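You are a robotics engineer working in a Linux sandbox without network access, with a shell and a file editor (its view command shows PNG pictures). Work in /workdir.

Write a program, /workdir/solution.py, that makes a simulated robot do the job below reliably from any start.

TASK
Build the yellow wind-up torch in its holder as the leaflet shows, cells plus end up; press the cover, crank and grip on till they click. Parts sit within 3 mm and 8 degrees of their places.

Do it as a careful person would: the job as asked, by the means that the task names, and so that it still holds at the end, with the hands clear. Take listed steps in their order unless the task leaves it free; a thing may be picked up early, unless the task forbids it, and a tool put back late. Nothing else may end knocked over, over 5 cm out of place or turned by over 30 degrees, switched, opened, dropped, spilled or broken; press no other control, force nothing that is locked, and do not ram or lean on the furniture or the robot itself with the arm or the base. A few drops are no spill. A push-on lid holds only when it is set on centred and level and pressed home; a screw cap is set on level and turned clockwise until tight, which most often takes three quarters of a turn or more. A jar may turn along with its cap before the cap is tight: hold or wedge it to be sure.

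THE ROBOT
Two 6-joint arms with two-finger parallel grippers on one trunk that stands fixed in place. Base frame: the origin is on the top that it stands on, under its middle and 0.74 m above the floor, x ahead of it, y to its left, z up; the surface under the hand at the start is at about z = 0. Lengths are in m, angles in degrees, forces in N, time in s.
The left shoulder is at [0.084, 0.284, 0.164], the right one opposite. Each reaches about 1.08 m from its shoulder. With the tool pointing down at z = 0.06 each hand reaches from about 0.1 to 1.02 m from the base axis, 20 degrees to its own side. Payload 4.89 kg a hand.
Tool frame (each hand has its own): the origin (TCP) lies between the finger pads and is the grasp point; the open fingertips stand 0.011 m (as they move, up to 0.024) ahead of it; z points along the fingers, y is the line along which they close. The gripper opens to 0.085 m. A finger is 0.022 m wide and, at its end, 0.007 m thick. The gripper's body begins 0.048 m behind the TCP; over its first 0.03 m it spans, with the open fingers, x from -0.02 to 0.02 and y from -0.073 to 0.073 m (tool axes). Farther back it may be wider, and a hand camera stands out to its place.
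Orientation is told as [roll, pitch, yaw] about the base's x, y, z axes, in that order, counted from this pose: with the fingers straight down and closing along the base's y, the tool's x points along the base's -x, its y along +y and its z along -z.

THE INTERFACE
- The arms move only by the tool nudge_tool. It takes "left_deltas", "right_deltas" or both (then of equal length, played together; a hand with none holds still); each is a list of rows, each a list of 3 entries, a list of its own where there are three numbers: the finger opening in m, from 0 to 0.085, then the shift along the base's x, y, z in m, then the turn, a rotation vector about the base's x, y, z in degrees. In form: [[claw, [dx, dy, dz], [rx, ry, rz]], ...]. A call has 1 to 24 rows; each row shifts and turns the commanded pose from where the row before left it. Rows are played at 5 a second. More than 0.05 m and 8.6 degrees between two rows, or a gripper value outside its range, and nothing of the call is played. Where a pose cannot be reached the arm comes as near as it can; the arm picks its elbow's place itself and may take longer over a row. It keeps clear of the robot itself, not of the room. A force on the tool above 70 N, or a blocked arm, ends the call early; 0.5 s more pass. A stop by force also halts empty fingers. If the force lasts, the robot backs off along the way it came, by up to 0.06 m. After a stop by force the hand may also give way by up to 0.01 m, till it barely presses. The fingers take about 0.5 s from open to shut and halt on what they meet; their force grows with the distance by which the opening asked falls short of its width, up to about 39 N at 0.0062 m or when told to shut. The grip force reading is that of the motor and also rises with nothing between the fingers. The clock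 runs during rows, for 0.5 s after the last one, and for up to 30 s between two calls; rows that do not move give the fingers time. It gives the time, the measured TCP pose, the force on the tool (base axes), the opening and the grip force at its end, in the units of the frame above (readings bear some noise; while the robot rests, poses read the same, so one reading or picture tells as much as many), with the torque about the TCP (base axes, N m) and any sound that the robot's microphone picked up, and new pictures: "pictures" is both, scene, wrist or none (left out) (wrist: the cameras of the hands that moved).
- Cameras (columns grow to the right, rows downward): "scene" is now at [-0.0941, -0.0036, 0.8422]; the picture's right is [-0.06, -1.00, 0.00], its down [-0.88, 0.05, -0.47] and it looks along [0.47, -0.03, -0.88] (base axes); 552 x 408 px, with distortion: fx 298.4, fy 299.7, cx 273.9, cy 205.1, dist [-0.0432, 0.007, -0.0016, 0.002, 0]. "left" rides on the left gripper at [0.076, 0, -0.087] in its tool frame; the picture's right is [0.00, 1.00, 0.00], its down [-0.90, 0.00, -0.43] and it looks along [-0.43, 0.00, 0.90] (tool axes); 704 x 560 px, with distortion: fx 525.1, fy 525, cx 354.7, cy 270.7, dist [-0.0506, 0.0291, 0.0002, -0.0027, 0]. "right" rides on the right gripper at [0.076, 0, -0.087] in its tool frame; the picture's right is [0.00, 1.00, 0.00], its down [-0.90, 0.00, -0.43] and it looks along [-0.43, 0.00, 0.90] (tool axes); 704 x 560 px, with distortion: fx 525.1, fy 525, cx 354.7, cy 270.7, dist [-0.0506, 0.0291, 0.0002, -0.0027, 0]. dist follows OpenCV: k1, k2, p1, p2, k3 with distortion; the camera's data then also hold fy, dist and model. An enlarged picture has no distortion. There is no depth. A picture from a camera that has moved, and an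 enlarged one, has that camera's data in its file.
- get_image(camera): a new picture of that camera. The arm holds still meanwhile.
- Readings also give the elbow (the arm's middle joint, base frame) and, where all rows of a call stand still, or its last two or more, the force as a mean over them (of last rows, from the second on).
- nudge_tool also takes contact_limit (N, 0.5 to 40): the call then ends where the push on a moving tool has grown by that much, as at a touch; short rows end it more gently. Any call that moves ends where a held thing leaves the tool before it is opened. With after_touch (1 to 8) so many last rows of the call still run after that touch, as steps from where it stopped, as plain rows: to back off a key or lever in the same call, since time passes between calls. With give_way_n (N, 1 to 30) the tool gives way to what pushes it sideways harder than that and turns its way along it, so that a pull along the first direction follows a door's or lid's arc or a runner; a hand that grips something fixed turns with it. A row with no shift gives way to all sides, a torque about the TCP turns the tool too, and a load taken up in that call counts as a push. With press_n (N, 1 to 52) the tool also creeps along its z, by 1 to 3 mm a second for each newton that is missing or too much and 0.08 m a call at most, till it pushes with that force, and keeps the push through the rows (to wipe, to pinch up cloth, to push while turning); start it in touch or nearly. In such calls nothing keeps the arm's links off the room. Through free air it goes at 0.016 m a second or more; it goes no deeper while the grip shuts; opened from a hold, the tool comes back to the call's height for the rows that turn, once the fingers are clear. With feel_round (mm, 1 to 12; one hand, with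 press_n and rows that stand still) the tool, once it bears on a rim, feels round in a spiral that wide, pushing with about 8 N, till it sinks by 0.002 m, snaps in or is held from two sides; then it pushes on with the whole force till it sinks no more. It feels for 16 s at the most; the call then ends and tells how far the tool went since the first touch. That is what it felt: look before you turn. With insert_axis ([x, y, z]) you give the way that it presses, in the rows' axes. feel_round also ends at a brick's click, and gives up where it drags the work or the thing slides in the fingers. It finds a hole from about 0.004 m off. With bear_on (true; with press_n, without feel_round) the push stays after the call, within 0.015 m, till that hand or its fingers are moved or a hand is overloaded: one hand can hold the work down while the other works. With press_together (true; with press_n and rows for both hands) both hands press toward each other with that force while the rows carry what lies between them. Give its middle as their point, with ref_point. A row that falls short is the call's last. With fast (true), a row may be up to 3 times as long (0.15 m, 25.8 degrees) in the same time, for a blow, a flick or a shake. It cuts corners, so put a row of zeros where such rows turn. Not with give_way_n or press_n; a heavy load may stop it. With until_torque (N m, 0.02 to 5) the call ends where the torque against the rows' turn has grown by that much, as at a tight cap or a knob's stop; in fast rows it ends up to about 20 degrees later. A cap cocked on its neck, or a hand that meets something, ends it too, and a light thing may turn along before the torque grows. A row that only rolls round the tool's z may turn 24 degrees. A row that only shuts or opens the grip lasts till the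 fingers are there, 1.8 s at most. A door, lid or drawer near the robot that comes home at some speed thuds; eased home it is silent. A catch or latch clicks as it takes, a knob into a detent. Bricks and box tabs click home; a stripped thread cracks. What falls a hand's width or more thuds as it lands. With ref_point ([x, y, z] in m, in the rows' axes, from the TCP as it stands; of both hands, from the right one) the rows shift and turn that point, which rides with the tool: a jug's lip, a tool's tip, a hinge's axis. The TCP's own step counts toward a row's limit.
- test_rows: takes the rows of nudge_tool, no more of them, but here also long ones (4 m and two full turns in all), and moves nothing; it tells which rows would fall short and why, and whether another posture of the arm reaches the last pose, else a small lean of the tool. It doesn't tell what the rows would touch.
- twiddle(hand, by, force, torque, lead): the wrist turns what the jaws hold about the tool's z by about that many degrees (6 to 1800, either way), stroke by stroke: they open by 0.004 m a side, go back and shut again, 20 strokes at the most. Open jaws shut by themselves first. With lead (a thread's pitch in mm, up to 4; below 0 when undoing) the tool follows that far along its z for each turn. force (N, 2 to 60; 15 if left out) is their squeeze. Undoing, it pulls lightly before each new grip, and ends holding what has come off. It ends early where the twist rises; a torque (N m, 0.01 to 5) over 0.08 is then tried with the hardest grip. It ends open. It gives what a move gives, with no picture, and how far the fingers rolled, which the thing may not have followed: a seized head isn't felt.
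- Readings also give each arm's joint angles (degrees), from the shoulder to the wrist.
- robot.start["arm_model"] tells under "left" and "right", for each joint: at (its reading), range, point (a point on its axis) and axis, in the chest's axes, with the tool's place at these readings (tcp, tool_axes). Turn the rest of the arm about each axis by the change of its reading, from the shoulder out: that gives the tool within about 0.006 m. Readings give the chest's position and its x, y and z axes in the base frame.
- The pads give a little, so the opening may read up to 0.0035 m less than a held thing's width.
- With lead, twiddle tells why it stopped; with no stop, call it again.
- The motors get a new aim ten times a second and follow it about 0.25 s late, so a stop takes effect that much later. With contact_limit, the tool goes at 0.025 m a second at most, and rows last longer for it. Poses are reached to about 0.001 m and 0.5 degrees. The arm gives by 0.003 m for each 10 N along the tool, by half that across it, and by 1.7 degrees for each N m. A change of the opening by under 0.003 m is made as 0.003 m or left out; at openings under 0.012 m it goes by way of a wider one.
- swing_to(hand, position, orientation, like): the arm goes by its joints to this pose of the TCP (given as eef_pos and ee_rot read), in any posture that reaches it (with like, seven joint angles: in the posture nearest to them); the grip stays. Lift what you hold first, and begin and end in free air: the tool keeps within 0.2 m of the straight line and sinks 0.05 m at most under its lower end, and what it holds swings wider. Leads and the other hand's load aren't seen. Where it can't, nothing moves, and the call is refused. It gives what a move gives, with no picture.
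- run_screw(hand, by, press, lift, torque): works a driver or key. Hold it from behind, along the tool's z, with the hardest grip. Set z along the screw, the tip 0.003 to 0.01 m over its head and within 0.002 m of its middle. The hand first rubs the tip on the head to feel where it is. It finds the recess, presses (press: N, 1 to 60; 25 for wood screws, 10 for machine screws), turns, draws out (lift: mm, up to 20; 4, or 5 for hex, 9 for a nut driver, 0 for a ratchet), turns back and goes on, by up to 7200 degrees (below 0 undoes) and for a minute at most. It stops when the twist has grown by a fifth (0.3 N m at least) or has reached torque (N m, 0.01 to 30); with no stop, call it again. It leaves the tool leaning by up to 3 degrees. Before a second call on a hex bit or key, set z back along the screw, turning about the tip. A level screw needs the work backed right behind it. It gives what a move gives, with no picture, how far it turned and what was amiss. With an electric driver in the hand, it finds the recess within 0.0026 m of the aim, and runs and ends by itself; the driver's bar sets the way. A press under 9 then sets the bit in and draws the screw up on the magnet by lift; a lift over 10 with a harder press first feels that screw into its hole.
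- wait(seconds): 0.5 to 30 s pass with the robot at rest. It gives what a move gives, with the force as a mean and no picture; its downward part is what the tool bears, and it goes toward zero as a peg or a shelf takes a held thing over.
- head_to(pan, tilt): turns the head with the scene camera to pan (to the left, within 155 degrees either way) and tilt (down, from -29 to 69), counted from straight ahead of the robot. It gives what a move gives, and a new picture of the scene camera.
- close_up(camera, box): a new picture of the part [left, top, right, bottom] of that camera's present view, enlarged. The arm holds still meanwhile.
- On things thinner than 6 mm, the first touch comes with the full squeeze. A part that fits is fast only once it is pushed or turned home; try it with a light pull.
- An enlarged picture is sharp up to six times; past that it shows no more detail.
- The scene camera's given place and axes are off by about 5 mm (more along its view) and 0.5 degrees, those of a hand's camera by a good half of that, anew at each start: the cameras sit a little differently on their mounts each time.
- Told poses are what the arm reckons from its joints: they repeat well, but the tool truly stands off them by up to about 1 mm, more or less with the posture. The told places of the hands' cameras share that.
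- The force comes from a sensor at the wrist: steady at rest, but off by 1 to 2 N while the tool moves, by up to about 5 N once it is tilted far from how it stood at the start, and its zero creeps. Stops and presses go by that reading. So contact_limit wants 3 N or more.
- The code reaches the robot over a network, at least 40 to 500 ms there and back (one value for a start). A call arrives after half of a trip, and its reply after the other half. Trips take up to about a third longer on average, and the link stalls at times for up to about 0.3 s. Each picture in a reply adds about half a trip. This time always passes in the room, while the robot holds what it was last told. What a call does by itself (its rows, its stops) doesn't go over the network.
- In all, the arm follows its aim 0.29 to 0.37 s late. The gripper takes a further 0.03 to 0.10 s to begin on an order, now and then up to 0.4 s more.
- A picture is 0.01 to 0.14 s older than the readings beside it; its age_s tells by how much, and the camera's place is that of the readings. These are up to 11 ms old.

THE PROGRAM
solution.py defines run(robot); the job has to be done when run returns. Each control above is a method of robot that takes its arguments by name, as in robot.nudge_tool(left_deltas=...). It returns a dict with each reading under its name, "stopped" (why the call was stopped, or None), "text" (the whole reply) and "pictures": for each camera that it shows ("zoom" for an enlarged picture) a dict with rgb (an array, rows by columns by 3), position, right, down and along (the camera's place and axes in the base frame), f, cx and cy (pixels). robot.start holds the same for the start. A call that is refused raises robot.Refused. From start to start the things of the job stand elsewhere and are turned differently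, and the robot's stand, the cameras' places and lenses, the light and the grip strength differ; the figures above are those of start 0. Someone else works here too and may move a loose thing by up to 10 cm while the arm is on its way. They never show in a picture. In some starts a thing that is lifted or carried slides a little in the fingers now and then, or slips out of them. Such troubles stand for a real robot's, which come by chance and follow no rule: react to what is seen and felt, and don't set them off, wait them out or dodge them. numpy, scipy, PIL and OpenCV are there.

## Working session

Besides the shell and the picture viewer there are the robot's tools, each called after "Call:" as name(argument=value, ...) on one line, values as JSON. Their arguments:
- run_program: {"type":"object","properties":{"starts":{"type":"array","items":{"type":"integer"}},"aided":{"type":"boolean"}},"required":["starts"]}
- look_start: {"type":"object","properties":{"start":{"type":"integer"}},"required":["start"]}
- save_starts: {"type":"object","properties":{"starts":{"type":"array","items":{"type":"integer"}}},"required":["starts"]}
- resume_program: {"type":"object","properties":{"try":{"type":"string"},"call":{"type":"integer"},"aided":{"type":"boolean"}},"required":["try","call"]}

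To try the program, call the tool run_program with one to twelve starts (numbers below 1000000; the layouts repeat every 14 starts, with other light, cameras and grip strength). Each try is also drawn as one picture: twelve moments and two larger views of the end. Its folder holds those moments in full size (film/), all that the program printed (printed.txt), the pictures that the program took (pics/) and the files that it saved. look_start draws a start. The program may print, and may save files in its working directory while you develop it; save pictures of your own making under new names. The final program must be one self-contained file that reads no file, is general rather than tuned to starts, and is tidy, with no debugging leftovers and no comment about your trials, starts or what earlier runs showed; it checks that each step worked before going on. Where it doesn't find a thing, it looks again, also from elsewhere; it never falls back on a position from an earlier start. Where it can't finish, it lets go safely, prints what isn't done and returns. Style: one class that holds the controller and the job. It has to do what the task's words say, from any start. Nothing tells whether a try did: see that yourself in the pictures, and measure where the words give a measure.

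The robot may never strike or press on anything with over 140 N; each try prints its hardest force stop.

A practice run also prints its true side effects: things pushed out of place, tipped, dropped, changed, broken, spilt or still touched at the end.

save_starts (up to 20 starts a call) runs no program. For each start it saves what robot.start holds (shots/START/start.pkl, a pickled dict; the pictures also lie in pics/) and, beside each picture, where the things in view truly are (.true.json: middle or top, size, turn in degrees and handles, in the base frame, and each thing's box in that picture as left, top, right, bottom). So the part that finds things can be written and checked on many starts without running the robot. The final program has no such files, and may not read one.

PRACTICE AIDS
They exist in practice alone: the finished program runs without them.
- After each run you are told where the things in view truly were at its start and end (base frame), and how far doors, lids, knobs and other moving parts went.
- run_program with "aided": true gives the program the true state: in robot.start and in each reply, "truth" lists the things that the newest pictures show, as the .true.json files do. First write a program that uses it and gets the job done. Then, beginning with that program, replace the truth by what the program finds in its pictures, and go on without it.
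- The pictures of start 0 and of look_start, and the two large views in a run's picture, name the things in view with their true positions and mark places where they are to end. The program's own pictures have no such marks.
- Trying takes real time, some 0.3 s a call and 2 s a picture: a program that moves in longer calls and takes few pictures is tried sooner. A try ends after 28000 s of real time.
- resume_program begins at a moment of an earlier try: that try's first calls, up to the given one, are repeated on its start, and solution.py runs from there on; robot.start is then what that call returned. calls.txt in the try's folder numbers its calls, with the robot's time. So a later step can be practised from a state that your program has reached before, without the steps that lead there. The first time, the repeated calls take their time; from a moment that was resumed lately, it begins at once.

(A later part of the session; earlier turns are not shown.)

```bash
cd /workdir && cat dv.py && cat lg.sh rs.py && cat tmp/drop_sol.py
```

```text
import sys; sys.path.insert(0,'/workdir')
import os,pickle,time,glob,json,zlib
from fitdev import *
NAMES={'blue gear':'blue gear','bottom case':'case','crank arm':'crank','crank grip':'grip','dynamo':'dynamo','flat lens':'lens','push button':'button','red gear':'red gear','short cell':'cell','switch board':'board','top cover':'cover','triple reflector':'reflector','white gear':'white gear'}
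def truth_poses(tr):
    P={}; n=0
    for t in tr:
        k=NAMES.get(t['name'])
        if not k: continue
        if k=='cell': n+=1; k=f'cell {n}'
        T=frame((*t['centre'][:2],t['foot_top_z'][0]),t['yaw'])
        P[k]=T@frame((-.014,0,0)) if k=='crank' else T
    if 'board' in P and 'lens' in P:
        d=P['lens'][:3,3]-P['board'][:3,3]; c=(P['lens'][:3,3]+P['board'][:3,3])/2
        P['rest']=frame((c[0],c[1],0),np.degrees(np.arctan2(d[1],d[0])))
    return P
def layout(k):
    d='runs/004_start0' if k==0 else 'runs/006_start13' if k==13 else f'runs/005_start{k}'
    P=truth_poses(json.load(open('/workdir/'+d+'/truth.json')))
    if 'cell 3' not in P: P['cell 3']=frame((.06,.065,0))
    P['holder']=frame((.135,.011,0),90) if k in(4,7) else frame((.165,-.01,0),-90)
    return P
def leaf(k):
    H=layout(k)['holder']
    if k in (4,7): return inverse(H)@frame((-.085,.03,0),180 if k==4 else 175.7)
    t=[t for t in json.load(open(f'/workdir/shots/{k}/pics/000_scene.true.json'))['things'] if t['name']=='leaflet'][0]
    return inverse(H)@frame((*t['centre'][:2],0),t['yaw']+90)@frame((-.0965,0,0))
def mmm(T): return '[%.1f %.1f %.1f y%.1f t%.1f]'%(*(T[:3,3]*1000),yaw_of(T),tilt_of(T))
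class X(TorchBuilder):
    n=0
    def __init__(s,robot,K=None):
        if len(robot.start['pictures'])<3:
            st=robot.start; robot.start=pickle.load(open(f'/workdir/shots/{K}/start.pkl','rb')); super().__init__(robot); robot.start=s.reading=st
        else: super().__init__(robot)
    def note(s,view,name,pose,score,shape=None):
        import inspect; tag=inspect.stack()[1].function
        s.n+=1; os.makedirs('v',exist_ok=True); f=f'v/{s.n:03d}_{tag}_{name.replace(" ","")}'
        Image.fromarray(draw(view,[(shape or KINDS[name].shape,pose)],size=480,count=900)).save(f+'.jpg',quality=88)
        pickle.dump(dict(png=cv2.imencode('.png',view.rgb)[1],camera=view.camera,focal=view.focal,centre=view.centre,hidden=[np.float32(h) for h in view.hidden],name=name,pose=pose,tool=s.pose() if s.hand else None,score=score),open(f+'.pkl','wb'))
        s.say(f'  {s.n} {tag} {name} score {score:.2f}',pose)
    def keep_views(s,tag,name,views,spot):
        s.n+=1; os.makedirs('v',exist_ok=True); f=f'v/{s.n:03d}_{tag}_{name.replace(" ","")}'
        pickle.dump(dict(views=[dict(png=cv2.imencode('.png',v.rgb)[1],camera=v.camera,focal=v.focal,centre=v.centre,hidden=[np.float32(h) for h in v.hidden]) for v in views],name=name,spot=spot,poses=dict(s.poses),built=list(s.built),truth=getattr(s,'last_truth',None)),open(f+'.set','wb'))
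        s.say(f'  {s.n} {tag} views {len(views)} {name}',spot*1000)
    def stock(s,view,loose):
        s.n+=1; os.makedirs('v',exist_ok=True); f=f'v/{s.n:03d}_stock'
        pickle.dump(dict(png=cv2.imencode('.png',view.rgb)[1],camera=view.camera,focal=view.focal,centre=view.centre,poses=dict(s.poses),built=list(s.built)),open(f+'.pkl','wb'))
        im=view.rgb.copy()
        for n in loose:
            if n in s.poses: cv2.putText(im,n,tuple(int(x) for x in project(view,s.poses[n][:3,3])+(14,-14)),0,.5,(255,0,255),1)
        Image.fromarray(im).save(f+'.jpg',quality=88)
        s.say(f'  {s.n} stock MISSING',[n for n in loose if n not in s.poses],*[x for n in loose if n in s.poses for x in (n,s.poses[n])])
    def say(s,*a):
        t=' '.join(mmm(x) if isinstance(x,np.ndarray) and x.shape==(4,4) else str(np.round(x,2)) if isinstance(x,(np.ndarray,float)) else str(x) for x in a)
        open('log.txt','a').write(f'{s.reading["clock"]:.0f} {t}\n')
    def keep(s,tag):
        d={k:v for k,v in s.__dict__.items() if k not in('robot','reading','lenses')}; d['clock']=s.reading['clock']
        if d.get('first_edges') is not None: d['first_edges']=(np.packbits(d['first_edges']),d['first_edges'].shape); d['first_edges']=(zlib.compress(d['first_edges'][0].tobytes()),d['first_edges'][1])
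        pickle.dump(d,open(f'state_{tag.replace(" ","")}.pkl','wb'))
    def load(s,f):
        s.__dict__.update(pickle.load(open(f,'rb')))
        if isinstance(s.first_edges,tuple): b,sh=s.first_edges; s.first_edges=np.unpackbits(np.frombuffer(zlib.decompress(b),np.uint8))[:np.prod(sh)].reshape(sh)>0
        elif s.first_edges is None: s.first_edges=False
def which_layout(robot):
    P=truth_poses(robot.start['truth']) ; best=[]
    for k in range(14):
        L=layout(k); best.append(np.mean([np.linalg.norm(P[n][:2,3]-L[n][:2,3]) for n in P if n in L and not n.startswith('cell')] or [9]))
    return int(np.argmin(best))
class Timed:
    def __init__(s,r): s.__dict__.update(r=r,T={})
    def __setattr__(s,k,v): setattr(s.r,k,v)
    def __getattr__(s,k):
        a=getattr(s.r,k)
        if k in('start','Refused'): return a
        def f(*p,**q):
            t=time.time()
            try: return a(*p,**q)
            finally: e=s.T.setdefault(k,[0,0]); e[0]+=1; e[1]+=time.time()-t
        return f
def dev_run(robot,job=None,K=None,cls=None):
    import traceback
    r=Timed(robot); b=(cls or X)(r,K); t=time.time()
    try: (job or X.run)(b)
    except Exception as e:
        b.keep('fail'); b.say(traceback.format_exc()); print('FAILED',repr(e),b.built[-1:])
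    b.say('real time %.0f cpu %.0f'%(time.time()-t,time.process_time()),{k:(v[0],round(v[1])) for k,v in r.T.items()})

class Dropper(X):
    """lets parts fall on purpose, to practise finding them again"""
    which=None; dropped=(); seed=0
    def place(s,name,plan):
        if plan.seating and name not in s.dropped and (s.which is None or name in s.which):
            s.dropped=(*s.dropped,name); rng=np.random.default_rng([s.seed,STEPS.index(name)])
            path=s.path_to(s.state_at(moved(plan.release,s.headroom(name,plan.goal)*UP)),s.opening[s.hand],[plan.release])
            if path is not None:
                rows=s.rows_along([s.pose(),*path],0.02); k=int(len(rows)*rng.uniform(.35,.95))
                s.keep('drop'+name)
                if k>10: s.nudge(rows[:k-10]); rows=rows[k-10:]; k=10
                w=min(.085,s.held_width+.012)
                rows=[[0. if i<k-1 else w,[float(v) for v in a],[float(v) for v in b]] for i,(a,b) in enumerate(rows[:k+2])]
                s.reading=s.robot.nudge_tool(**{s.hand+'_deltas':rows}); s.rest(1); s.say('DROPPED',name,s.pose_of(name)); s.forget(name); s.held=None; s.opening[s.hand]=w
                s.keep('lost'+name)
                return None
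        return super().place(name,plan)

class Collector(Dropper):
    def collect(s,name):
        for _ in range(3):
            if name not in s.poses: return
            plan=s.choose(name); s.take_up(*plan.arm)
            if plan.goal is None or not s.take(name,plan): return
            plan.seating=True; s.which=None; s.place(name,plan); break
        if s.held: s.put_down(); return
        E=KINDS[name]; spot=apply(s.last_seen[name],middle_of(E))*(1,1,0); s.last_truth=None
        seen=[]
        orig=s.look
        def look(*a):
            v=orig(*a); seen.extend(s.robot.get_image(camera=s.hand).get('truth') or []); return v
        s.look=look
        views=s.views_of(spot+lattice((-.2,.2),(-.2,.2),(0,)).reshape(-1,3),name); del s.look
        c=[t for t in seen if NAMES.get(t['name'])==(name[:4] if name[:4]=='cell' else name)]
        c=[t for t in c if all(np.linalg.norm(apply(p,middle_of(KINDS[o]))-t['centre'])>.006 for o,p in s.poses.items() if o[:4]==name[:4]) and all(np.linalg.norm(np.array(t['centre'])-g)>.006 for g in s.gone)]
        s.last_truth=dict(me=c[-1] if c else None,gone=list(s.gone)); s.keep_views('wide',name,views,spot); s.say('truth',c[-1:] )
        if c:
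            s.gone.append(np.array(c[-1]['centre'])); place=np.array(c[-1]['centre'])+s.random.normal(0,.002,3)
            s.keep_views('close',name,s.views_of(place+.7*size_of(E)*np.vstack([np.eye(3),-np.eye(3)]),name),place); s.keep('seen'+name)
#!/bin/sh
# usage: lg.sh rundir [pattern]
cut -c1-${W:-220} runs/$1/log.txt | grep -E "${2:-.}"
import sys,pickle
sys.path.insert(0,'/workdir')
from dv import *
# rs.py run state -> call number
d=pickle.load(open(f'/workdir/runs/{sys.argv[1]}/state_{sys.argv[2]}.pkl','rb'))
L=[l.split() for l in open(f'/workdir/runs/{sys.argv[1]}/calls.txt') if l[0].isdigit() or l.strip()[0].isdigit()]
c=d['clock']; print(c,d['hand'],d['calibrated'],[(l[0],l[1],l[3]) for l in L if abs(float(l[1])-c)<2.5])
for n,p in d['poses'].items():
    if n not in d['built']: print(n,mmm(p))
import sys; sys.path.insert(0,'/workdir')
from dv import *
def job(s):
    k=which_layout(s.robot); s.seed=k+100*BATCH; s.which=[n for j,n in enumerate(STEPS) if (j+k+BATCH)%3==0]; s.say('layout',k,s.which)
    s.run()
BATCH=0
def run(robot): dev_run(robot,job,cls=Dropper)
```

```bash
cd /workdir && W=210 ./lg.sh 031_start80 'board|put down|LOST|DROP|width|take failed|Stopped' | tail -90
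```

```text
1472   156 close views 3 board [270.02   0.02   4.04]
1472   157 fits_near board score 0.69 [255.7 -0.3 3.5 y130.0 t90.1]
1472 found board [255.7 -0.3 4.1 y130.0 t90.1] guided None
1472 == board ('left', True) cost 52.04 seating False [-22.8 0.0 8.9 y-0.0 t90.1] None
1487   158 take board score 0.67 [255.9 -0.2 4.1 y129.9 t90.1]
1498 width 34.0 [-0.6 -0.3  0.8]
1498   159 sight_hold board score 0.53 [256.2 -0.4 4.1 y130.0 t90.1]
1501 put down board [256.0 -0.0 4.1 y146.6 t90.2] [264.3 0.0 26.5 y180.0 t0.0] 30.47
1505   160 check_hold board score 0.67 [256.0 -0.0 69.9 y-11.6 t87.4]
1516   161 check_hold board score 0.63 [256.0 -0.3 3.2 y-20.7 t87.7]
1534   162 close views 3 board [270.02   0.02   4.04]
1534   163 fits_near board score 0.71 [255.7 0.0 3.7 y-1.3 t89.1]
1534 found board [255.7 0.0 4.0 y-1.3 t89.1] guided None
1534 == board ('left', True) cost 52.0 seating False [-22.6 0.0 9.3 y180.0 t89.1] None
1557   164 take board score 0.62 [255.7 0.1 4.0 y-1.2 t89.1]
1568 width 34.0 [-0.5  0.3  0.7]
1568   165 sight_hold board score 0.51 [256.3 -0.2 4.0 y-1.1 t89.1]
1572 put down board [256.0 -0.0 4.0 y-43.5 t89.9] [265.0 -0.0 26.3 y180.0 t1.0] 30.44
1576   166 check_hold board score 0.66 [255.2 -0.6 70.4 y-16.2 t87.5]
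1585   167 check_hold board score 0.63 [256.0 0.1 3.6 y-46.1 t88.6]
1609   168 close views 3 board [270.04   0.04   4.07]
1609   169 fits_near board score 0.65 [255.7 0.3 3.6 y-53.0 t89.5]
1609 found board [255.7 0.3 4.2 y-53.0 t89.5] guided None
1609 == board ('left', True) cost 52.21 seating False [-22.8 0.0 9.2 y180.0 t89.5] None
1623   170 take board score 0.63 [255.9 0.4 4.2 y-52.9 t89.5]
1634 width 34.0 [-0.8  0.   0.8]
1634   171 sight_hold board score 0.54 [256.1 0.1 4.2 y-52.9 t89.5]
1637 put down board [256.0 0.0 4.3 y155.0 t90.7] [264.9 0.0 27.2 y180.0 t1.0] 30.62
1641   172 check_hold board score 0.64 [255.4 0.0 70.8 y0.1 t88.7]
1652   173 check_hold board score 0.62 [256.0 -0.1 3.3 y-0.1 t87.4]
1677   174 close views 3 board [270.05  -0.03   4.13]
1677   175 fits_near board score 0.68 [255.4 -0.2 3.7 y-131.1 t90.2]
1677 found board [255.4 -0.2 4.1 y-131.1 t90.2] guided None
1677 == board ('left', True) cost 52.1 seating False [-22.8 0.0 8.9 y-0.0 t90.2] None
1691   176 take board score 0.64 [255.6 -0.1 4.1 y-130.9 t90.2]
1699 width 34.0 [-1.  -0.3  0.4]
1699   177 sight_hold board score 0.55 [256.0 0.0 4.1 y-130.6 t90.2]
1702 put down board [256.1 -0.0 4.1 y173.9 t90.1] [264.5 0.1 26.7 y180.0 t0.0] 30.43
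1706   178 check_hold board score 0.68 [255.4 0.1 70.7 y-0.9 t86.5]
1715   179 check_hold board score 0.62 [256.4 0.0 3.8 y-6.1 t88.8]
1733   180 close views 3 board [270.05   0.06   4.02]
1733   181 fits_near board score 0.72 [256.1 0.1 3.6 y132.6 t90.1]
1733 found board [256.1 0.1 4.1 y132.6 t90.1] guided None
1733 == board ('left', True) cost 52.03 seating False [-22.8 0.0 8.9 y0.0 t90.1] None
1749   182 take board score 0.63 [256.3 -0.0 4.1 y132.7 t90.1]
1760 width 34.0 [-1.5 -0.4  0.3]
1760   183 sight_hold board score 0.54 [256.4 0.0 4.1 y132.8 t90.1]
1763 put down board [256.0 0.0 4.1 y132.5 t90.1] [264.7 0.1 26.5 y180.0 t0.0] 30.43
1767   184 check_hold board score 0.66 [256.7 0.0 70.5 y-8.9 t86.5]
1777   185 check_hold board score 0.64 [255.8 -0.1 3.1 y-7.3 t86.2]
1801   186 close views 3 board [270.01  -0.01   4.03]
1801   187 fits_near board score 0.66 [255.3 0.1 3.6 y-57.1 t89.8]
1801 found board [255.3 0.1 4.1 y-57.1 t89.8] guided None
1801 == board ('left', True) cost 51.84 seating False [-22.8 0.0 9.1 y180.0 t89.8] None
1816   188 take board score 0.67 [255.6 0.2 4.1 y-56.9 t89.8]
1825 width 34.0 [-0.5  0.1  0.9]
1825   189 sight_hold board score 0.52 [255.7 0.4 4.1 y-56.9 t89.8]
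1828 put down board [256.0 0.0 4.0 y44.6 t89.9] [264.4 0.0 26.9 y180.0 t0.0] 30.31
1831   190 check_hold board score 0.66 [255.5 0.2 70.1 y-3.3 t87.2]
1842   191 check_hold board score 0.63 [255.9 -0.0 3.4 y-10.5 t87.4]
1862   192 close views 3 board [270.02  -0.02   4.07]
1862   193 fits_near board score 0.71 [255.5 0.2 3.7 y-14.3 t89.8]
1862 found board [255.5 0.2 4.0 y-14.3 t89.8] guided None
1862 == board ('left', True) cost 51.89 seating False [-22.7 -0.0 9.1 y180.0 t89.8] None
1877   194 take board score 0.65 [255.9 0.2 4.0 y-14.1 t89.8]
1886 width 34.0 [-0.7  0.1  0.3]
1886   195 sight_hold board score 0.52 [256.0 0.4 4.0 y-14.3 t89.8]
1889 put down board [256.0 0.0 4.0 y11.4 t89.8] [264.5 0.0 26.6 y180.0 t0.0] 30.31
1893   196 check_hold board score 0.66 [255.9 -0.3 69.9 y-9.1 t87.0]
1906   197 check_hold board score 0.63 [256.1 -0.5 3.4 y-0.5 t86.8]
1925   198 close views 3 board [270.04  -0.04   4.07]
1925   199 fits_near board score 0.68 [255.7 -0.4 3.5 y-25.4 t89.0]
1925 found board [255.7 -0.4 4.1 y-25.4 t89.0] guided None
1925 == board ('right', False) cost 30.6 seating False [-22.0 0.0 19.5 y180.0 t75.0] None
1961   200 take board score 0.69 [255.8 0.0 4.1 y-25.3 t89.0]
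1971 width 34.0 [ 0.8 -1.9 -0.3]
1971   201 sight_hold board score 0.67 [255.6 -0.4 4.1 y-25.1 t89.0]
1974 put down board [278.3 4.7 4.0 y-149.0 t84.0] [263.4 -4.1 27.4 y30.0 t9.0] 31.64
1983   202 check_hold board score 0.72 [278.9 4.9 70.5 y-145.1 t82.9]
1992   203 check_hold board score 0.72 [278.5 4.4 3.5 y-152.6 t83.6]
2017   204 close views 3 board [266.29  -2.3    5.47]
2017   205 fits_near board score 0.72 [278.9 4.7 3.6 y-131.7 t89.1]
2017 found board [278.9 4.7 4.1 y-131.7 t89.1] guided None
2017 == board ('right', False) cost 27.62 seating False [-22.0 0.0 19.4 y-180.0 t75.1] None
2033   206 take board score 0.74 [278.9 4.6 4.1 y-131.8 t89.1]
2044 width 34.0 [1.7 1.  0. ]
2044   207 sight_hold board score 0.67 [279.0 4.9 4.1 y-131.4 t89.1]
2047 put down board [278.4 4.8 4.1 y-146.5 t86.2] [262.9 -4.3 27.4 y30.0 t11.0] 31.58
2051   208 check_hold board score 0.74 [278.4 5.2 70.1 y-156.8 t85.1]
2061   209 check_hold board score 0.73 [278.6 5.1 3.0 y-145.1 t85.1]
```

```bash
cd /workdir && W=200 ./lg.sh 031_start80 'board' | grep -E '==|found|put down|LOST|DROP' | head -40; echo; W=200 ./lg.sh 031_start77 '.' | grep -E '==|found|put down|LOST|DROP|failed|Stopped|NOT' | head -90
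```

```text
1040 == board ('left', False) cost 7.94 seating True [0.0 0.0 42.1 y-90.0 t0.0] [164.8 -52.2 11.0 y89.9 t0.0]
1068 DROPPED board [164.0 -52.3 67.6 y89.8 t0.3]
1085 found board [106.2 -84.7 10.3 y144.5 t103.4] guided None
1085 == board ('left', True) cost 43.41 seating False [21.5 0.0 -7.4 y-0.0 t104.0] None
1130 put down board [261.6 -4.8 5.5 y28.4 t94.0] [257.1 -7.4 27.5 y30.0 t10.0] 31.6
1142 LOST board 0.0 [261.4 -4.2 73.0 y27.1 t94.1]
1158 found board [244.0 -21.4 4.1 y120.7 t90.0] guided None
1158 == board ('left', True) cost 33.08 seating False [-22.8 0.0 -1.0 y180.0 t90.0] None
1204 put down board [278.5 -4.8 4.1 y102.3 t89.8] [279.3 -5.2 27.3 y150.0 t0.0] 30.3
1209 LOST board 0.0 [278.8 -5.4 71.8 y91.4 t89.8]
1223 found board [282.6 32.6 4.0 y-115.6 t90.1] guided None
1223 == board ('left', True) cost 52.05 seating False [-22.8 0.0 9.0 y0.0 t90.1] None
1250 put down board [256.0 -0.0 4.1 y114.3 t90.1] [264.6 0.0 27.2 y180.0 t0.0] 30.36
1284 found board [256.0 -0.2 4.1 y-101.6 t90.0] guided None
1284 == board ('left', True) cost 52.02 seating False [-22.8 0.0 9.0 y-0.0 t90.0] None
1312 put down board [256.0 -0.0 4.1 y-132.1 t90.2] [264.2 0.1 26.6 y180.0 t0.0] 30.46
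1351 found board [255.8 -0.2 4.1 y-62.6 t89.8] guided None
1351 == board ('left', True) cost 51.86 seating False [-22.8 0.0 9.1 y180.0 t89.8] None
1380 put down board [256.0 -0.0 4.0 y83.7 t90.0] [264.4 0.0 27.0 y180.0 t0.0] 30.35
1411 found board [255.5 0.3 4.0 y-140.6 t90.0] guided None
1411 == board ('left', True) cost 51.98 seating False [-22.8 0.0 9.0 y-0.0 t90.0] None
1438 put down board [256.0 -0.0 4.0 y47.1 t89.9] [264.9 0.0 26.6 y180.0 t0.0] 30.36
1472 found board [255.7 -0.3 4.1 y130.0 t90.1] guided None
1472 == board ('left', True) cost 52.04 seating False [-22.8 0.0 8.9 y-0.0 t90.1] None
1501 put down board [256.0 -0.0 4.1 y146.6 t90.2] [264.3 0.0 26.5 y180.0 t0.0] 30.47
1534 found board [255.7 0.0 4.0 y-1.3 t89.1] guided None
1534 == board ('left', True) cost 52.0 seating False [-22.6 0.0 9.3 y180.0 t89.1] None
1572 put down board [256.0 -0.0 4.0 y-43.5 t89.9] [265.0 -0.0 26.3 y180.0 t1.0] 30.44
1609 found board [255.7 0.3 4.2 y-53.0 t89.5] guided None
1609 == board ('left', True) cost 52.21 seating False [-22.8 0.0 9.2 y180.0 t89.5] None
1637 put down board [256.0 0.0 4.3 y155.0 t90.7] [264.9 0.0 27.2 y180.0 t1.0] 30.62
1677 found board [255.4 -0.2 4.1 y-131.1 t90.2] guided None
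1677 == board ('left', True) cost 52.1 seating False [-22.8 0.0 8.9 y-0.0 t90.2] None
1702 put down board [256.1 -0.0 4.1 y173.9 t90.1] [264.5 0.1 26.7 y180.0 t0.0] 30.43
1733 found board [256.1 0.1 4.1 y132.6 t90.1] guided None
1733 == board ('left', True) cost 52.03 seating False [-22.8 0.0 8.9 y0.0 t90.1] None
1763 put down board [256.0 0.0 4.1 y132.5 t90.1] [264.7 0.1 26.5 y180.0 t0.0] 30.43
1801 found board [255.3 0.1 4.1 y-57.1 t89.8] guided None
1801 == board ('left', True) cost 51.84 seating False [-22.8 0.0 9.1 y180.0 t89.8] None
1828 put down board [256.0 0.0 4.0 y44.6 t89.9] [264.4 0.0 26.9 y180.0 t0.0] 30.31

39 travel failed no path [    147.92      40.07      80.         0.     90000.   -177442.16]
63 == case ('right', False) cost 13.31 seating True [18.1 0.0 24.5 y0.0 t20.0] [134.3 12.0 8.0 y89.9 t0.0]
122 found case [31.2 -183.5 0.0 y79.1 t0.0] guided None
122 == case ('right', False) cost 18.77 seating True [33.9 0.0 23.6 y0.0 t10.0] [134.3 11.9 8.0 y90.0 t0.0]
194 == case ('right', False) cost 24.39 seating False [19.6 0.0 23.6 y180.0 t0.0] None
226 put down case [250.0 -160.0 0.0 y180.0 t0.0] [230.8 -159.9 23.7 y0.0 t0.1] 0.48
243 == case ('right', False) cost 19.46 seating False [0.0 0.0 23.6 y180.0 t0.0] None
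265 put down case [250.0 -160.0 0.0 y-179.9 t0.0] [249.5 -159.9 24.1 y0.0 t0.4] 0.43
280 == case ('right', False) cost 19.46 seating False [0.0 0.0 23.6 y180.0 t0.0] None
304 put down case [250.0 -160.0 0.0 y-180.0 t0.0] [249.8 -160.1 23.9 y0.0 t0.3] 0.44
317 == case ('right', False) cost 19.46 seating False [0.0 0.0 23.6 y180.0 t0.0] None
338 put down case [250.0 -160.0 0.0 y-180.0 t0.0] [249.4 -159.9 23.6 y0.0 t0.1] 0.46
354 == case ('right', False) cost 19.46 seating False [0.0 0.0 23.6 y180.0 t0.0] None
376 put down case [250.0 -160.0 0.0 y180.0 t0.0] [249.8 -160.0 23.8 y-0.0 t0.4] 0.43
385 LOST case 7.1 [250.9 -159.8 40.6 y179.9 t0.1]
399 found case [250.5 -156.4 0.0 y-179.5 t0.0] guided None
399 == case ('right', False) cost 19.46 seating False [-0.0 -0.0 23.6 y180.0 t0.0] None
449 put down case [250.0 -160.0 0.0 y179.6 t0.0] [250.1 -159.9 23.4 y-0.0 t0.3] 0.45
463 == case ('right', False) cost 19.46 seating False [0.0 0.0 23.6 y180.0 t0.0] None
489 put down case [250.0 -160.0 0.0 y-179.9 t0.0] [249.8 -160.0 23.4 y-0.0 t0.3] 0.45
504 == case ('right', False) cost 19.46 seating False [0.0 0.0 23.6 y180.0 t0.0] None
526 put down case [250.0 -160.0 0.0 y-180.0 t0.0] [249.7 -159.9 23.7 y0.0 t0.2] 0.44
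536 put down case [228.5 -178.5 0.0 y-30.0 t0.0] [228.7 -178.7 23.7 y150.0 t0.2] 1.12
543 put down case [310.0 200.0 0.0 y-90.0 t0.0] [309.9 199.7 23.7 y90.0 t0.2] 1.49
553 put down case [171.5 -161.5 0.0 y150.0 t0.0] [171.3 -161.3 23.7 y-30.0 t0.2] 1.74
563 put down case [310.0 180.0 0.0 y90.0 t0.0] [310.1 180.3 23.7 y-90.0 t0.2] 2.29
594 found case [309.8 180.5 0.0 y89.4 t0.0] guided None
594 == case ('left', False) cost 12.94 seating True [18.1 -0.0 24.5 y180.0 t20.0] [134.6 11.8 8.0 y89.9 t0.0]
629 travel failed no path [  109.55     9.36   120.01     0.   90000.   64216.03]
629 travel failed no path [    147.05     -12.29      70.01       0.     90000.   -179076.33]
716 == cell 1 ('left', False) cost 7.38 seating True [1.6 0.6 35.8 y20.0 t20.0] [118.3 36.6 11.0 y89.8 t0.0]
766 == cell 2 ('right', False) cost 7.61 seating True [0.0 1.7 35.8 y90.0 t20.0] [151.8 36.3 11.0 y89.6 t0.0]
816 DROPPED cell 2 [141.7 -76.7 51.1 y-46.4 t5.0]
912 found cell 2 [238.8 -132.6 7.1 y94.3 t89.4] guided None
912 == cell 2 ('right', False) cost 24.88 seating False [-20.7 0.0 12.4 y180.0 t89.4] None
933 put down cell 2 [311.7 -2.9 2.7 y120.1 t25.4] [318.4 -14.5 23.0 y-60.0 t64.0] 6.74
977 found cell 2 [313.6 -5.1 0.0 y0.0 t0.0] guided None
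977 == cell 2 ('right', False) cost 6.9 seating True [0.0 0.0 33.5 y40.0 t0.0] [150.6 37.0 11.0 y89.7 t0.0]
1028 == cell 3 ('right', True) cost 15.58 seating True [3.0 -5.2 35.7 y-60.0 t30.0] [134.5 36.9 11.0 y89.7 t0.0]
1117 == dynamo ('right', True) cost 3.23 seating True [0.0 0.0 36.0 y-130.0 t0.0] [141.8 -42.2 11.0 y89.7 t0.0]
1156 == white gear ('right', True) cost 8.35 seating True [0.0 0.0 29.2 y170.0 t0.0] [128.2 -30.7 22.0 y90.0 t0.0]
1189 DROPPED white gear [151.3 -147.0 49.6 y71.9 t0.3]
1208 found white gear [155.8 -159.5 0.0 y0.0 t0.0] guided None
1208 == white gear ('right', True) cost 8.01 seating True [0.0 0.0 29.2 y-140.0 t0.0] [128.1 -30.5 22.0 y89.8 t0.0]
1263 == blue gear ('right', True) cost 4.25 seating True [0.0 0.0 29.2 y-140.0 t0.0] [139.7 -13.0 26.0 y89.8 t0.0]
1308 == red gear ('right', True) cost 4.15 seating True [0.0 0.0 28.9 y-170.0 t0.0] [130.2 8.3 30.0 y89.9 t0.0]
1352 == board ('left', False) cost 10.12 seating True [0.0 0.0 42.1 y-90.0 t0.0] [134.6 51.1 11.0 y89.9 t0.0]
1398 DROPPED board [135.8 51.9 67.1 y90.0 t0.5]
1698 found board [264.6 85.5 6.3 y-78.7 t83.9] guided None
1698 == board ('right', True) cost 34.74 seating False [-20.6 -0.0 28.9 y0.0 t41.8] None
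1745 put down board [270.0 -20.0 0.0 y119.7 t0.0] [280.4 -37.6 30.2 y121.6 t41.6] 2.02
1750 travel failed stopped [   280.45    -37.61     97.76 188301.66 -49083.94  74751.29]
1750 LOST board 0.0 [259.1 22.7 54.4 y169.6 t53.7]
1918 found board [213.1 -38.2 4.1 y-123.9 t89.5] guided None
1918 == board ('right', False) cost 35.98 seating False [-21.4 22.9 10.0 y90.2 t90.0] None
1945 put down board [285.2 -11.5 4.8 y26.2 t89.8] [308.8 -9.4 27.2 y30.0 t3.0] 31.03
1980 found board [285.4 -11.3 4.1 y-101.1 t89.7] guided None
1980 == board ('right', False) cost 32.75 seating False [-17.2 0.0 21.9 y-0.0 t25.7] None
2005 put down board [256.1 -40.0 4.1 y9.1 t88.7] [277.2 -40.0 21.7 y-0.0 t63.0] 34.1
2009 travel failed stopped [  277.22   -40.04    89.17 60052.18 65424.76 13474.51]
2009 LOST board 0.0 [270.7 -39.4 64.5 y-32.5 t86.4]
2025 found board [299.5 -47.5 4.2 y83.2 t90.1] guided None
2025 == board ('right', False) cost 50.59 seating False [-22.9 0.0 9.0 y0.0 t90.1] None
2051 put down board [283.9 -40.0 4.1 y66.5 t90.1] [274.5 -40.1 27.5 y0.0 t0.0] 30.43
2082 found board [283.7 -39.4 4.1 y103.5 t89.9] guided None
2082 == board ('right', False) cost 50.45 seating False [-22.8 0.0 9.0 y-180.0 t89.9] None
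2108 put down board [284.0 -40.0 4.0 y161.2 t89.8] [274.5 -40.0 26.5 y0.0 t0.0] 30.4
2139 found board [283.7 -40.4 4.0 y-175.2 t89.5] guided None
2139 == board ('right', False) cost 50.72 seating False [-22.7 0.0 9.2 y-180.0 t89.5] None
2166 put down board [283.9 -40.0 4.3 y-20.7 t90.6] [274.6 -40.0 26.6 y-0.0 t1.0] 30.73
2202 found board [284.0 -40.3 4.0 y168.5 t89.3] guided None
2202 == board ('right', False) cost 50.66 seating False [-22.7 0.0 9.3 y-180.0 t89.3] None
2228 put down board [284.0 -40.0 4.2 y-17.8 t90.5] [274.6 -40.0 27.5 y-0.0 t1.0] 30.6
2263 found board [283.5 -40.0 4.1 y-151.9 t89.7] guided None
2263 == board ('right', False) cost 50.44 seating False [-22.8 0.0 9.1 y180.0 t89.7] None
2289 put down board [283.9 -40.0 4.2 y2.9 t90.5] [274.4 -40.0 26.9 y0.0 t1.0] 30.64
2324 found board [283.7 -40.0 4.0 y175.1 t89.3] guided None
2324 == board ('right', False) cost 50.64 seating False [-22.7 0.0 9.2 y180.0 t89.3] None
2350 put down board [284.0 -40.0 4.1 y-34.1 t90.2] [274.7 -40.1 27.3 y-0.0 t1.0] 30.52
2389 found board [283.8 -39.8 4.2 y-7.1 t90.6] guided None
2389 == board ('right', False) cost 50.3 seating False [-22.7 0.0 8.8 y-0.0 t90.6] None
2416 put down board [284.0 -40.0 4.1 y4.4 t90.4] [274.8 -40.0 26.7 y-0.0 t0.0] 30.57
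2448 found board [283.8 -40.5 4.0 y175.1 t88.5] guided None
2448 == board ('right', False) cost 27.49 seating False [-21.8 0.0 19.6 y180.0 t74.5] None
2477 put down board [232.0 -20.0 0.7 y-179.8 t10.5] [249.9 -20.0 24.3 y0.0 t64.0] 4.45
2518 found board [232.0 -20.8 0.0 y-0.7 t0.0] guided None
2518 == board ('right', False) cost 9.48 seating True [0.0 0.0 42.1 y90.0 t0.0] [135.1 51.1 11.0 y-90.1 t0.0]
2580 == button ('left', True) cost 5.33 seating True [0.0 0.0 29.2 y160.0 t0.0] [133.9 51.2 33.0 y-90.0 t0.0]
2638 == lens ('left', True) cost 3.82 seating True [0.0 0.0 39.5 y0.0 t0.0] [134.3 77.9 11.0 y90.0 t0.0]
2691 == reflector ('left', True) cost 7.46 seating True [-3.0 0.0 38.7 y0.0 t0.0] [134.4 65.3 11.0 y90.0 t0.0]
```

```bash
cd /workdir && cat src/20_arm.py
```

```text
# The arms. The right one is described; the left one is its mirror image. A "state" of an arm is
# (x, y, z of the TCP, pitch of the last link, fifth joint, sixth joint): it fixes the posture too.

MIRROR = {"left": np.array([1.0, -1.0, 1.0]), "right": np.ones(3)}
ARM_BASE = np.array([0.06, -0.42, 0.164])
UPPER_ARM, FOREARM, WRIST_OFFSET, WRIST_LINK, HAND_LENGTH = 0.425, 0.392, 0.134, 0.1, 0.242
JOINT_LIMITS = np.array([[-165, -90, 6, -64.5, -165, -172], [165, 108, 161, 270, 165, 172]])
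PARKED = np.array([85.0, 0.0, 12.0, 12.0, 90.0, 0.0])
FULL_OPENING = 0.085
STIFFNESS = 3000.0
SHIFT_GRID, TURN_GRID = MM, 0.5
STATE_WEIGHTS = np.array([1, 1, 1, 0.005, 0.005, 0.0012])
STILL = (np.zeros(3), np.zeros(3))

# Joint waypoints from the parked pose down to the middle of the table: wrist outward, wrist flipped.
WAY_OUT = {False: np.array([[42, 0, 58, 35, 90, 0], [52, 0, 128, 128, 90, 0]], float),
           True: np.array([[42, 0, 58, 35, 90, 0], [35, 0, 85, -62, -90, 0], [40, 0, 102, -62, -90, 0],
                           [41, 11, 114, -55, -90, 0]], float)}


def on_grid(values, grid):
    """The motors' aims come in whole steps; a step is taken only where it clearly helps."""
    return grid * np.sign(values) * np.floor(np.abs(values) / grid + 0.42)


def tip_depth(opening):
    """How far the fingertips stand beyond the TCP at an opening."""
    return np.sqrt(0.0572 ** 2 - (opening / 2 - 0.0052) ** 2) - 0.0330


def arm_links(hand, joints):
    """Capsules (from, to, radius) of the arm and the hand's poses, for rows of joint angles."""
    j = np.radians(np.atleast_2d(joints)).T[:, :, None]
    out = np.hstack([np.cos(j[0]), np.sin(j[0]), 0 * j[0]])
    side = np.cross(UP, out)

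    def along(angle):
        return np.sin(angle) * out + np.cos(angle) * UP

    base = ARM_BASE + 0 * out
    elbow = base + UPPER_ARM * along(j[1])
    wrist = elbow + FOREARM * along(j[1] + j[2])
    pitch = j[1] + j[2] - j[3]
    link = along(pitch + np.pi / 2)
    knuckle = wrist + WRIST_OFFSET * side
    flange = knuckle + WRIST_LINK * link
    z = np.sin(j[4]) * along(pitch) - np.cos(j[4]) * side
    x = np.cos(j[5]) * link - np.sin(j[5]) * np.cross(z, link)
    mirror = MIRROR[hand]
    poses = np.tile(np.eye(4), (len(out), 1, 1))
    poses[:, :3, :3] = np.stack([x, np.cross(z, x), z], axis=2) * np.outer(mirror, mirror)
    poses[:, :3, 3] = (flange - HAND_LENGTH * z) * mirror
    capsules = [(base, base + 0.145 * side, 0.066), (base + 0.138 * side, elbow + 0.138 * side, 0.052),
                (elbow + 0.005 * side, elbow + 0.16 * side, 0.062), (elbow, wrist, 0.046),
                (wrist - 0.015 * side, knuckle, 0.044), (knuckle - 0.02 * link, flange, 0.044),
                (flange + 0.02 * z, flange - 0.14 * z, 0.042)]
    return [(a * mirror, b * mirror, r) for a, b, r in capsules], poses


def state_from_joints(hand, joints):
    position = arm_links(hand, joints)[1][0, :3, 3]
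    return np.array([*position, joints[1] + joints[2] - joints[3], joints[4], joints[5]])


def joints_from_states(hand, states):
    """Rows of joint angles; NaN where a state is out of reach."""
    states = np.atleast_2d(states)
    x, y, z = (states[:, :3] * MIRROR[hand] - ARM_BASE).T
    pitch, fifth = np.radians(states[:, 3:5]).T
    lateral = WRIST_OFFSET + HAND_LENGTH * np.cos(fifth)
    with np.errstate(invalid="ignore"):
        out = np.sqrt(x * x + y * y - lateral ** 2)
        first = np.arctan2(y, x) - np.arctan2(lateral, out)
        out = out + HAND_LENGTH * np.sin(fifth) * np.sin(pitch) - WRIST_LINK * np.cos(pitch)
        up = z + HAND_LENGTH * np.sin(fifth) * np.cos(pitch) + WRIST_LINK * np.sin(pitch)
        bend = np.arccos((out ** 2 + up ** 2 - UPPER_ARM ** 2 - FOREARM ** 2) / (2 * UPPER_ARM * FOREARM))
    lean = np.arctan2(out, up) - np.arctan2(FOREARM * np.sin(bend), UPPER_ARM + FOREARM * np.cos(bend))
    joints = np.column_stack([np.degrees([first, lean, bend, lean + bend - pitch]).T, states[:, 4:]])
    joints[~((joints >= JOINT_LIMITS[0]) & (joints <= JOINT_LIMITS[1])).all(axis=1)] = np.nan
    return joints


def state_from_pose(hand, pose, flipped):
    """The state that reaches a pose with the wrist outward or, if flipped, folded inward."""
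    mirror = MIRROR[hand]
    x, _, z = (pose[:3, :3] * np.outer(mirror, mirror)).T
    flange = pose[:3, 3] * mirror + HAND_LENGTH * z - ARM_BASE
    first = np.arctan2(flange[1], flange[0]) - np.arcsin(min(1, WRIST_OFFSET / np.hypot(*flange[:2])))
    out = np.array([np.cos(first), np.sin(first), 0])
    side = np.cross(UP, out)
    fifth = np.arccos(-z @ side) * (-1 if flipped else 1)
    upright = (z + np.cos(fifth) * side) / np.sin(fifth)
    link = np.cross(side, upright)
    pitch = wrapped(np.degrees(np.arctan2(upright @ out, upright[2])) - 90) + 90
    sixth = -np.arctan2(x @ np.cross(z, link), x @ link)
    return np.array([*pose[:3, 3], pitch, np.degrees(fifth), np.degrees(sixth)])


def hand_spheres(opening):
    """Rows of x, y, z, radius in the hand's frame that cover the fingers, knuckles and camera, and how far
    each may reach into the zones round the robot's body."""
    tip, half = -tip_depth(opening), opening / 2
    spheres = [(-0.082, 0, 0.103, 0.03, 0.019), (-0.05, 0, 0.125, 0.025, 0.019), (0.036, 0, 0.1, 0.026, 0.019)]
    coupler = np.linspace((half + 0.026, tip + 0.049), (0.058 + 0.04 * opening, 0.063 + 0.26 * opening), 4)
    for side in (-1, 1):
        spheres += [(x, side * (half + 0.0036), tip + z, 0.0042, 0)
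                    for x in (-0.0075, 0, 0.0075) for z in (0.0036, 0.013, 0.023)]
        spheres += [(0, side * (half + 0.009), tip + 0.013, 0.007, 0),
                    (0, side * (half + 0.012), tip + 0.027, 0.009, 0), (0, side * 0.021, 0.073, 0.023, 0)]
        spheres += [(x, side * y, z, 0.009, 0)
                    for x in (-0.007, 0.007) for y, z in [(half + 0.007, tip + 0.042), *coupler]]
    return np.array(spheres)


def fingertips(narrowest, widest):
    """The outer corners of the fingertips in the hand's frame."""
    return np.array(list(itertools.product((-0.011, 0.011), (-widest / 2 - 0.007, widest / 2 + 0.007), [-tip_depth(narrowest)])))


def way_up(pose, flat=False):
    """The poses by which a hand leaves with a part: straight up at first, then back along its fingers.
    On the flat way it backs out close over the table before it rises."""
    back = 0.038 * pose[:3, 2] * (1, 1, 0)
    middle = [0.003 * UP, 0.7 * back + 0.003 * UP] if flat else [0.012 * UP, back / 2 + 0.031 * UP]
    return [moved(pose, shift) for shift in (0, *middle, back + 0.05 * UP)]


def capsule_spheres(capsules, count=7):
    share = np.linspace(0, 1, count)[None, :, None]
    centres = np.concatenate([a[:, None] + share * (b - a)[:, None] for a, b, _ in capsules], axis=1)
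    return centres, np.repeat([r for _, _, r in capsules], count)


def slab(pose, size, rounding=0.0, margin=0.0):
    """An obstacle: a box about a pose whose four upright edges are rounded."""
    return np.array([*inverse(pose)[:3].ravel(), *(np.array(size) / 2), rounding, margin])


def rod(start, end, radius, margin=0.0):
    start, end = np.array(start, float), np.array(end, float)
    pose = frame((start + end) / 2)
    pose[:3, :3] = Rotation.align_vectors([end - start], [UP])[0].as_matrix()
    return slab(pose, (2 * radius, 2 * radius, np.linalg.norm(end - start)), radius, margin)


def capsule(start, end, radius):
    return rod(start, end, 0, radius)


def slab_distances(slabs, points):
    """Signed distances, less the margins, of points (..., 3) from each slab: (..., slabs)."""
    slabs = np.asarray(slabs)
    into = slabs[:, :12].reshape(-1, 4)
    local = np.abs(points @ into[:, :3].T + into[:, 3]).reshape(*points.shape[:-1], len(slabs), 3)
    x, y, z = np.moveaxis(local - slabs[:, 12:15], -1, 0)
    x, y = x + slabs[:, 15], y + slabs[:, 15]
    flat = np.hypot(np.maximum(x, 0), np.maximum(y, 0)) + np.minimum(np.maximum(x, y), 0) - slabs[:, 15]
    return np.hypot(np.maximum(flat, 0), np.maximum(z, 0)) + np.minimum(np.maximum(flat, z), 0) - slabs[:, 16]


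TABLE = slab(frame((0.15, 0, -0.05)), (2, 2, 0.1))
FEET = [rod(ARM_BASE * mirror * (1, 1, 0), ARM_BASE * mirror * (1, 1, 0.25), 0.076, 0.004) for mirror in MIRROR.values()]
MAST = [rod((0, 0, 0), (0, 0, 0.058), 0.05, 0.006), rod((0, 0, 0), (0, 0, 0.09), 0.04, 0.006),
        slab(frame((-0.018, 0, 0.096)), (0.174, 0.053, 0.021), 0.004, 0.004),
        slab(frame((-0.075, 0, 0.11)), (0.066, 0.066, 0.04), 0.03, 0.008),
        rod((0, 0, 0.1), (-0.14, 0, 0.84), 0.018, 0.01), slab(frame((-0.13, 0, 0.87)), (0.16, 0.13, 0.12), 0, 0.01)]


def body_zones(hand):
    """The zones round the mast, the pedestals and the other, parked arm that an arm's controller keeps out of."""
    shoulder, upper_arm = [(a[0], b[0]) for a, b, _ in arm_links(HANDS[hand == "left"], PARKED)[0][:2]]
    feet = [ARM_BASE * mirror * (1, 1, 0) for mirror in (MIRROR[hand] * (1, -1, 1), MIRROR[hand])]
    return np.array([rod((0, 0, 0), (0, 0, 0.055), 0.063), rod((0, 0, 0), (0, 0, 0.103), 0.042),
                     capsule((-0.006, 0, 0.1), (-0.14, 0, 0.84), 0.014), capsule(*shoulder, 0.087),
                     capsule(*upper_arm, 0.065), *(rod(foot + 0.028 * UP, foot + 0.084 * UP, 0.107) for foot in feet)])


ZONES = {hand: body_zones(hand) for hand in HANDS}


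def zone_gaps(hand, centres, radii):
    """The gaps of an arm's spheres from those zones and, from the wrist on, from its own shoulder and upper arm."""
    gaps = slab_distances(ZONES[hand], centres)
    gaps[:, :28, -1] = 1
    gaps = gaps.min(axis=2)
    shoulder = centres[:, :1] + 1.06 * (centres[:, :7] - centres[:, :1])
    for link, radius in ((shoulder, 0.088), (centres[:, 7:14], 0.082)):
        own = np.linalg.norm(centres[:, 28:, None] - link[:, None], axis=3).min(axis=2) - radius
        gaps[:, 28:] = np.minimum(gaps[:, 28:], own)
    return (gaps - radii).min(axis=1)


def bay_round(holder):
    """The walls behind and beside the holder, which is bolted to the table, and the cartons along them."""
    return [slab(holder @ frame((0, 0.57, 0)), (4, 0.2, 4), 0, 0.02), slab(holder @ frame((0.645, 0, 0)), (0.2, 4, 4), 0, 0.015),
            slab(holder @ frame((0, 0.39, 0)), (4, 0.22, 0.28), 0, 0.01),
            slab(holder @ frame((-1.2, 0.35, 0)), (1, 0.3, 0.6), 0, 0.01)]
```

```bash
cd /workdir && cat tmp/t6.py | head -40; cat src/30_shapes.py; ls runs/031_start70 runs/031_start70/pics | head -40
```

```text
import sys; sys.path.insert(0,'/workdir')
from dv import *
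def mk(k,upto):
    b=X(SimpleNamespace(start=pickle.load(open(f'shots/{k}/start.pkl','rb')))); b.poses=layout(k); b.leaflet=leaf(k); b.reading=dict(b.reading)
    for name in STEPS:
        if name==upto: break
        b.poses[name]=b.seats(name)[0]; b.built.append(name)
    return b
def d(p): return f"{p.arm[0][0]}{'B' if p.arm[1] else ''} c{p.cost:.1f} w{p.width*1000:.0f} g{mmm(p.grasp)} flat={p.flat} "+('' if p.seating else '>'+(mmm(p.goal) if p.goal is not None else 'RESCUE'))
if __name__=='__main__':
  for a in sys.argv[1:]:
    k,name=a.split(':'); b=mk(int(k),name); print(a,mmm(b.poses[name]))
    for f in (b.upright_plans,b.rescue_plans):
        t=time.time(); o=sorted(f(name),key=lambda p:p.cost); print(' ',f.__name__,len(o),round(time.time()-t,1))
        for p in o[:4]: print('   ',d(p))


# Shapes, given in mm. Each is a mesh: its edges (two ends and the two faces' normals) and triangles.

def circle(radius, count=36):
    angles = np.linspace(0, 2 * np.pi, count, endpoint=False)
    return radius * np.column_stack([np.cos(angles), np.sin(angles)])


def rectangle(length, width):
    return np.array([(1, 1), (-1, 1), (-1, -1), (1, -1)]) * (length / 2, width / 2)


def torch_outline(inset=0.0):
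    corners = []
    for quarter, corner in enumerate(rectangle(145, 56)):
        radius = 6.0 if corner[0] > 0 else 14.0
        arc = np.roll(circle(max(radius - inset, 0.5), 24), -6 * quarter, axis=0)[:7]
        corners.append(corner - np.sign(corner) * max(radius, inset + 0.5) + arc)
    return np.vstack(corners)


def loft(levels, at=(0, 0)):
    """The skin over a series of (outline, height), running up the outside and on inward."""
    rings = MM * np.array([np.column_stack([outline + at, np.full(len(outline), z)]) for outline, z in levels])
    ahead = np.roll(rings, -1, axis=1)
    normals = unit(unit(np.cross(ahead[1:] - rings[:-1], rings[1:] - ahead[:-1]) * 1e6))
    below = np.concatenate([0 * normals[:1] - UP, normals])
    above = np.concatenate([normals, 0 * normals[:1] - UP])
    edges = np.concatenate([np.stack([rings, ahead, below, above], axis=2),
                            np.stack([rings[:-1], rings[1:], np.roll(normals, 1, axis=1), normals], axis=2)])
    triangles = np.concatenate([np.stack([rings[:-1], ahead[:-1], ahead[1:]], axis=2),
                                np.stack([rings[:-1], ahead[1:], rings[1:]], axis=2)])
    return SimpleNamespace(edges=edges.reshape(-1, 4, 3), triangles=triangles.reshape(-1, 3, 3))


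def prism(outline, low, high, at=(0, 0)):
    return loft([(outline, low), (outline, high), (0 * outline + outline.mean(axis=0), high)], at)


def lathe(profile, at=(0, 0), count=36):
    return loft([(circle(radius, count), z) for radius, z in profile], at)


def block(levels, at=(0, 0)):
    """A closed loft over rectangles, given as (length, width, height)."""
    levels = [*levels, (0, 0, levels[-1][2])]
    return loft([(rectangle(length, width), z) for length, width, z in levels], at)


def joined(*shapes):
    return SimpleNamespace(edges=np.concatenate([shape.edges for shape in shapes]),
                           triangles=np.concatenate([shape.triangles for shape in shapes]))


def placed(shape, pose):
    edges = shape.edges @ pose[:3, :3].T
    edges[:, :2] += pose[:3, 3]
    return SimpleNamespace(edges=edges, triangles=apply(pose, shape.triangles))


def hole(radius, at=(0, 0, 0), pitch=180):
    """The rim of a hole in a face, by default in the underside."""
    return placed(prism(circle(radius, 24), 0, 0.05), frame(MM * np.array(at), pitch=pitch))


def cogs(teeth, low, high, smooth=False):
    """A toothed wheel or, if smooth, the disc that it looks like from afar."""
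    if smooth:
        return prism(circle(0.3 * teeth + 0.2), low, high)
    angles = 2 * np.pi / teeth * (np.arange(teeth)[:, None] + (-0.34, -0.14, 0.14, 0.34)).ravel()
    radii = 0.3 * teeth + np.tile((-0.55, 0.65, 0.65, -0.55), teeth)
    return prism(radii[:, None] * np.column_stack([np.cos(angles), np.sin(angles)]), low, high)


def without_edges(shape):
    return SimpleNamespace(edges=shape.edges[:0], triangles=shape.triangles)


def cloud_of(shape, spacing=2 * MM):
    """Points about a spacing apart on a shape's creases, and more sparsely on its faces."""
    start, end, first, second = np.moveaxis(shape.edges, 1, 0)
    counts = np.ceil(np.linalg.norm(end - start, axis=1) / spacing * ((first * second).sum(axis=1) < 0.87))
    points = [np.linspace(a, b, int(count) + 1) for a, b, count in zip(start, end, counts) if count]
    a, b, c = np.moveaxis(shape.triangles, 1, 0)
    areas = np.linalg.norm(np.cross(b - a, c - a), axis=1) / 2
    random = np.random.default_rng(0)
    faces = shape.triangles[random.choice(len(areas), int(areas.sum() / (3 * spacing ** 2)), p=areas / areas.sum())]
    points = np.vstack([*points, np.einsum("ni,nij->nj", random.dirichlet([1, 1, 1], len(faces)), faces)])
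    return points[np.unique(np.rint(2 * points / spacing), axis=0, return_index=True)[1]]


# A finger's pad, carrier and knuckle: half width, inner and outer face from the pad's face, height over
# the tip, and how the outer face slopes from there.
FINGER = np.array([(11, 0, 7.2, 0, 0), (7.5, 6, 10.2, 3.5, 470), (15, 0, 33, 33, 0)]) * MM


def finger_distances(points, narrowest, widest):
    """Signed distances of points in the hand's frame from the fingers, between two openings."""
    x, y, z = np.abs(points[:, :1]), np.abs(points[:, 1:2]), points[:, 2:] + tip_depth(narrowest)
    half_width, inner, outer, rise, slope = FINGER.T
    beyond = y - widest / 2 - outer - slope * np.maximum(z - rise, 0)
    gaps = np.stack([x - half_width, np.maximum(narrowest / 2 + inner - y, beyond), rise - z])
    return (np.linalg.norm(np.maximum(gaps, 0), axis=0) + np.minimum(gaps.max(axis=0), 0)).min(axis=1)


def pads_shape(opening):
    half, tip = opening / MM / 2, -tip_depth(opening) / MM
    return joined(*(prism(rectangle(22, outer - inner), tip + 3.5, tip + 37.5, (-0.5, side * (half + (inner + outer) / 2)))
                    for side in (-1, 1) for inner, outer in ((0, 1.5), (1.5, 6.5))))


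def finger_triangles(opening):
    half, tip = opening / MM / 2, -tip_depth(opening) / MM
    return np.concatenate([
        prism(rectangle(2 * half_width, outer - inner + 4 * (slope > 0)), tip + rise, 70,
              (0, side * (half + (inner + outer) / 2 + 2 * (slope > 0)))).triangles
        for half_width, inner, outer, rise, slope in FINGER / MM for side in (-1, 1)])


# What the gripper hides from its own camera at the viewing opening.
VIEWING_OPENING = 0.04
GRIPPER_SHAPE = joined(*(prism(rectangle(length, width), -23, top, (x, side * y)) for side in (-1, 1)
                         for length, width, top, x, y in ((70, 110, -22, 48, 75), (30, 16, 40, 3, 27))))
runs/031_start70:
calls.txt
film
film.png
log.txt
pics
printed.txt
solution.py
state_case.pkl
state_dropcase.pkl
state_fail.pkl
state_lostcase.pkl
v

runs/031_start70/pics:
000_left.json
000_left.png
000_right.json
000_right.png
000_scene.json
000_scene.png
006_scene.json
006_scene.png
007_zoom.json
007_zoom.png
008_zoom.json
008_zoom.png
009_zoom.json
009_zoom.png
010_zoom.json
010_zoom.png
011_zoom.json
011_zoom.png
012_zoom.json
012_zoom.png
013_zoom.json
013_zoom.png
014_zoom.json
014_zoom.png
015_zoom.json
```

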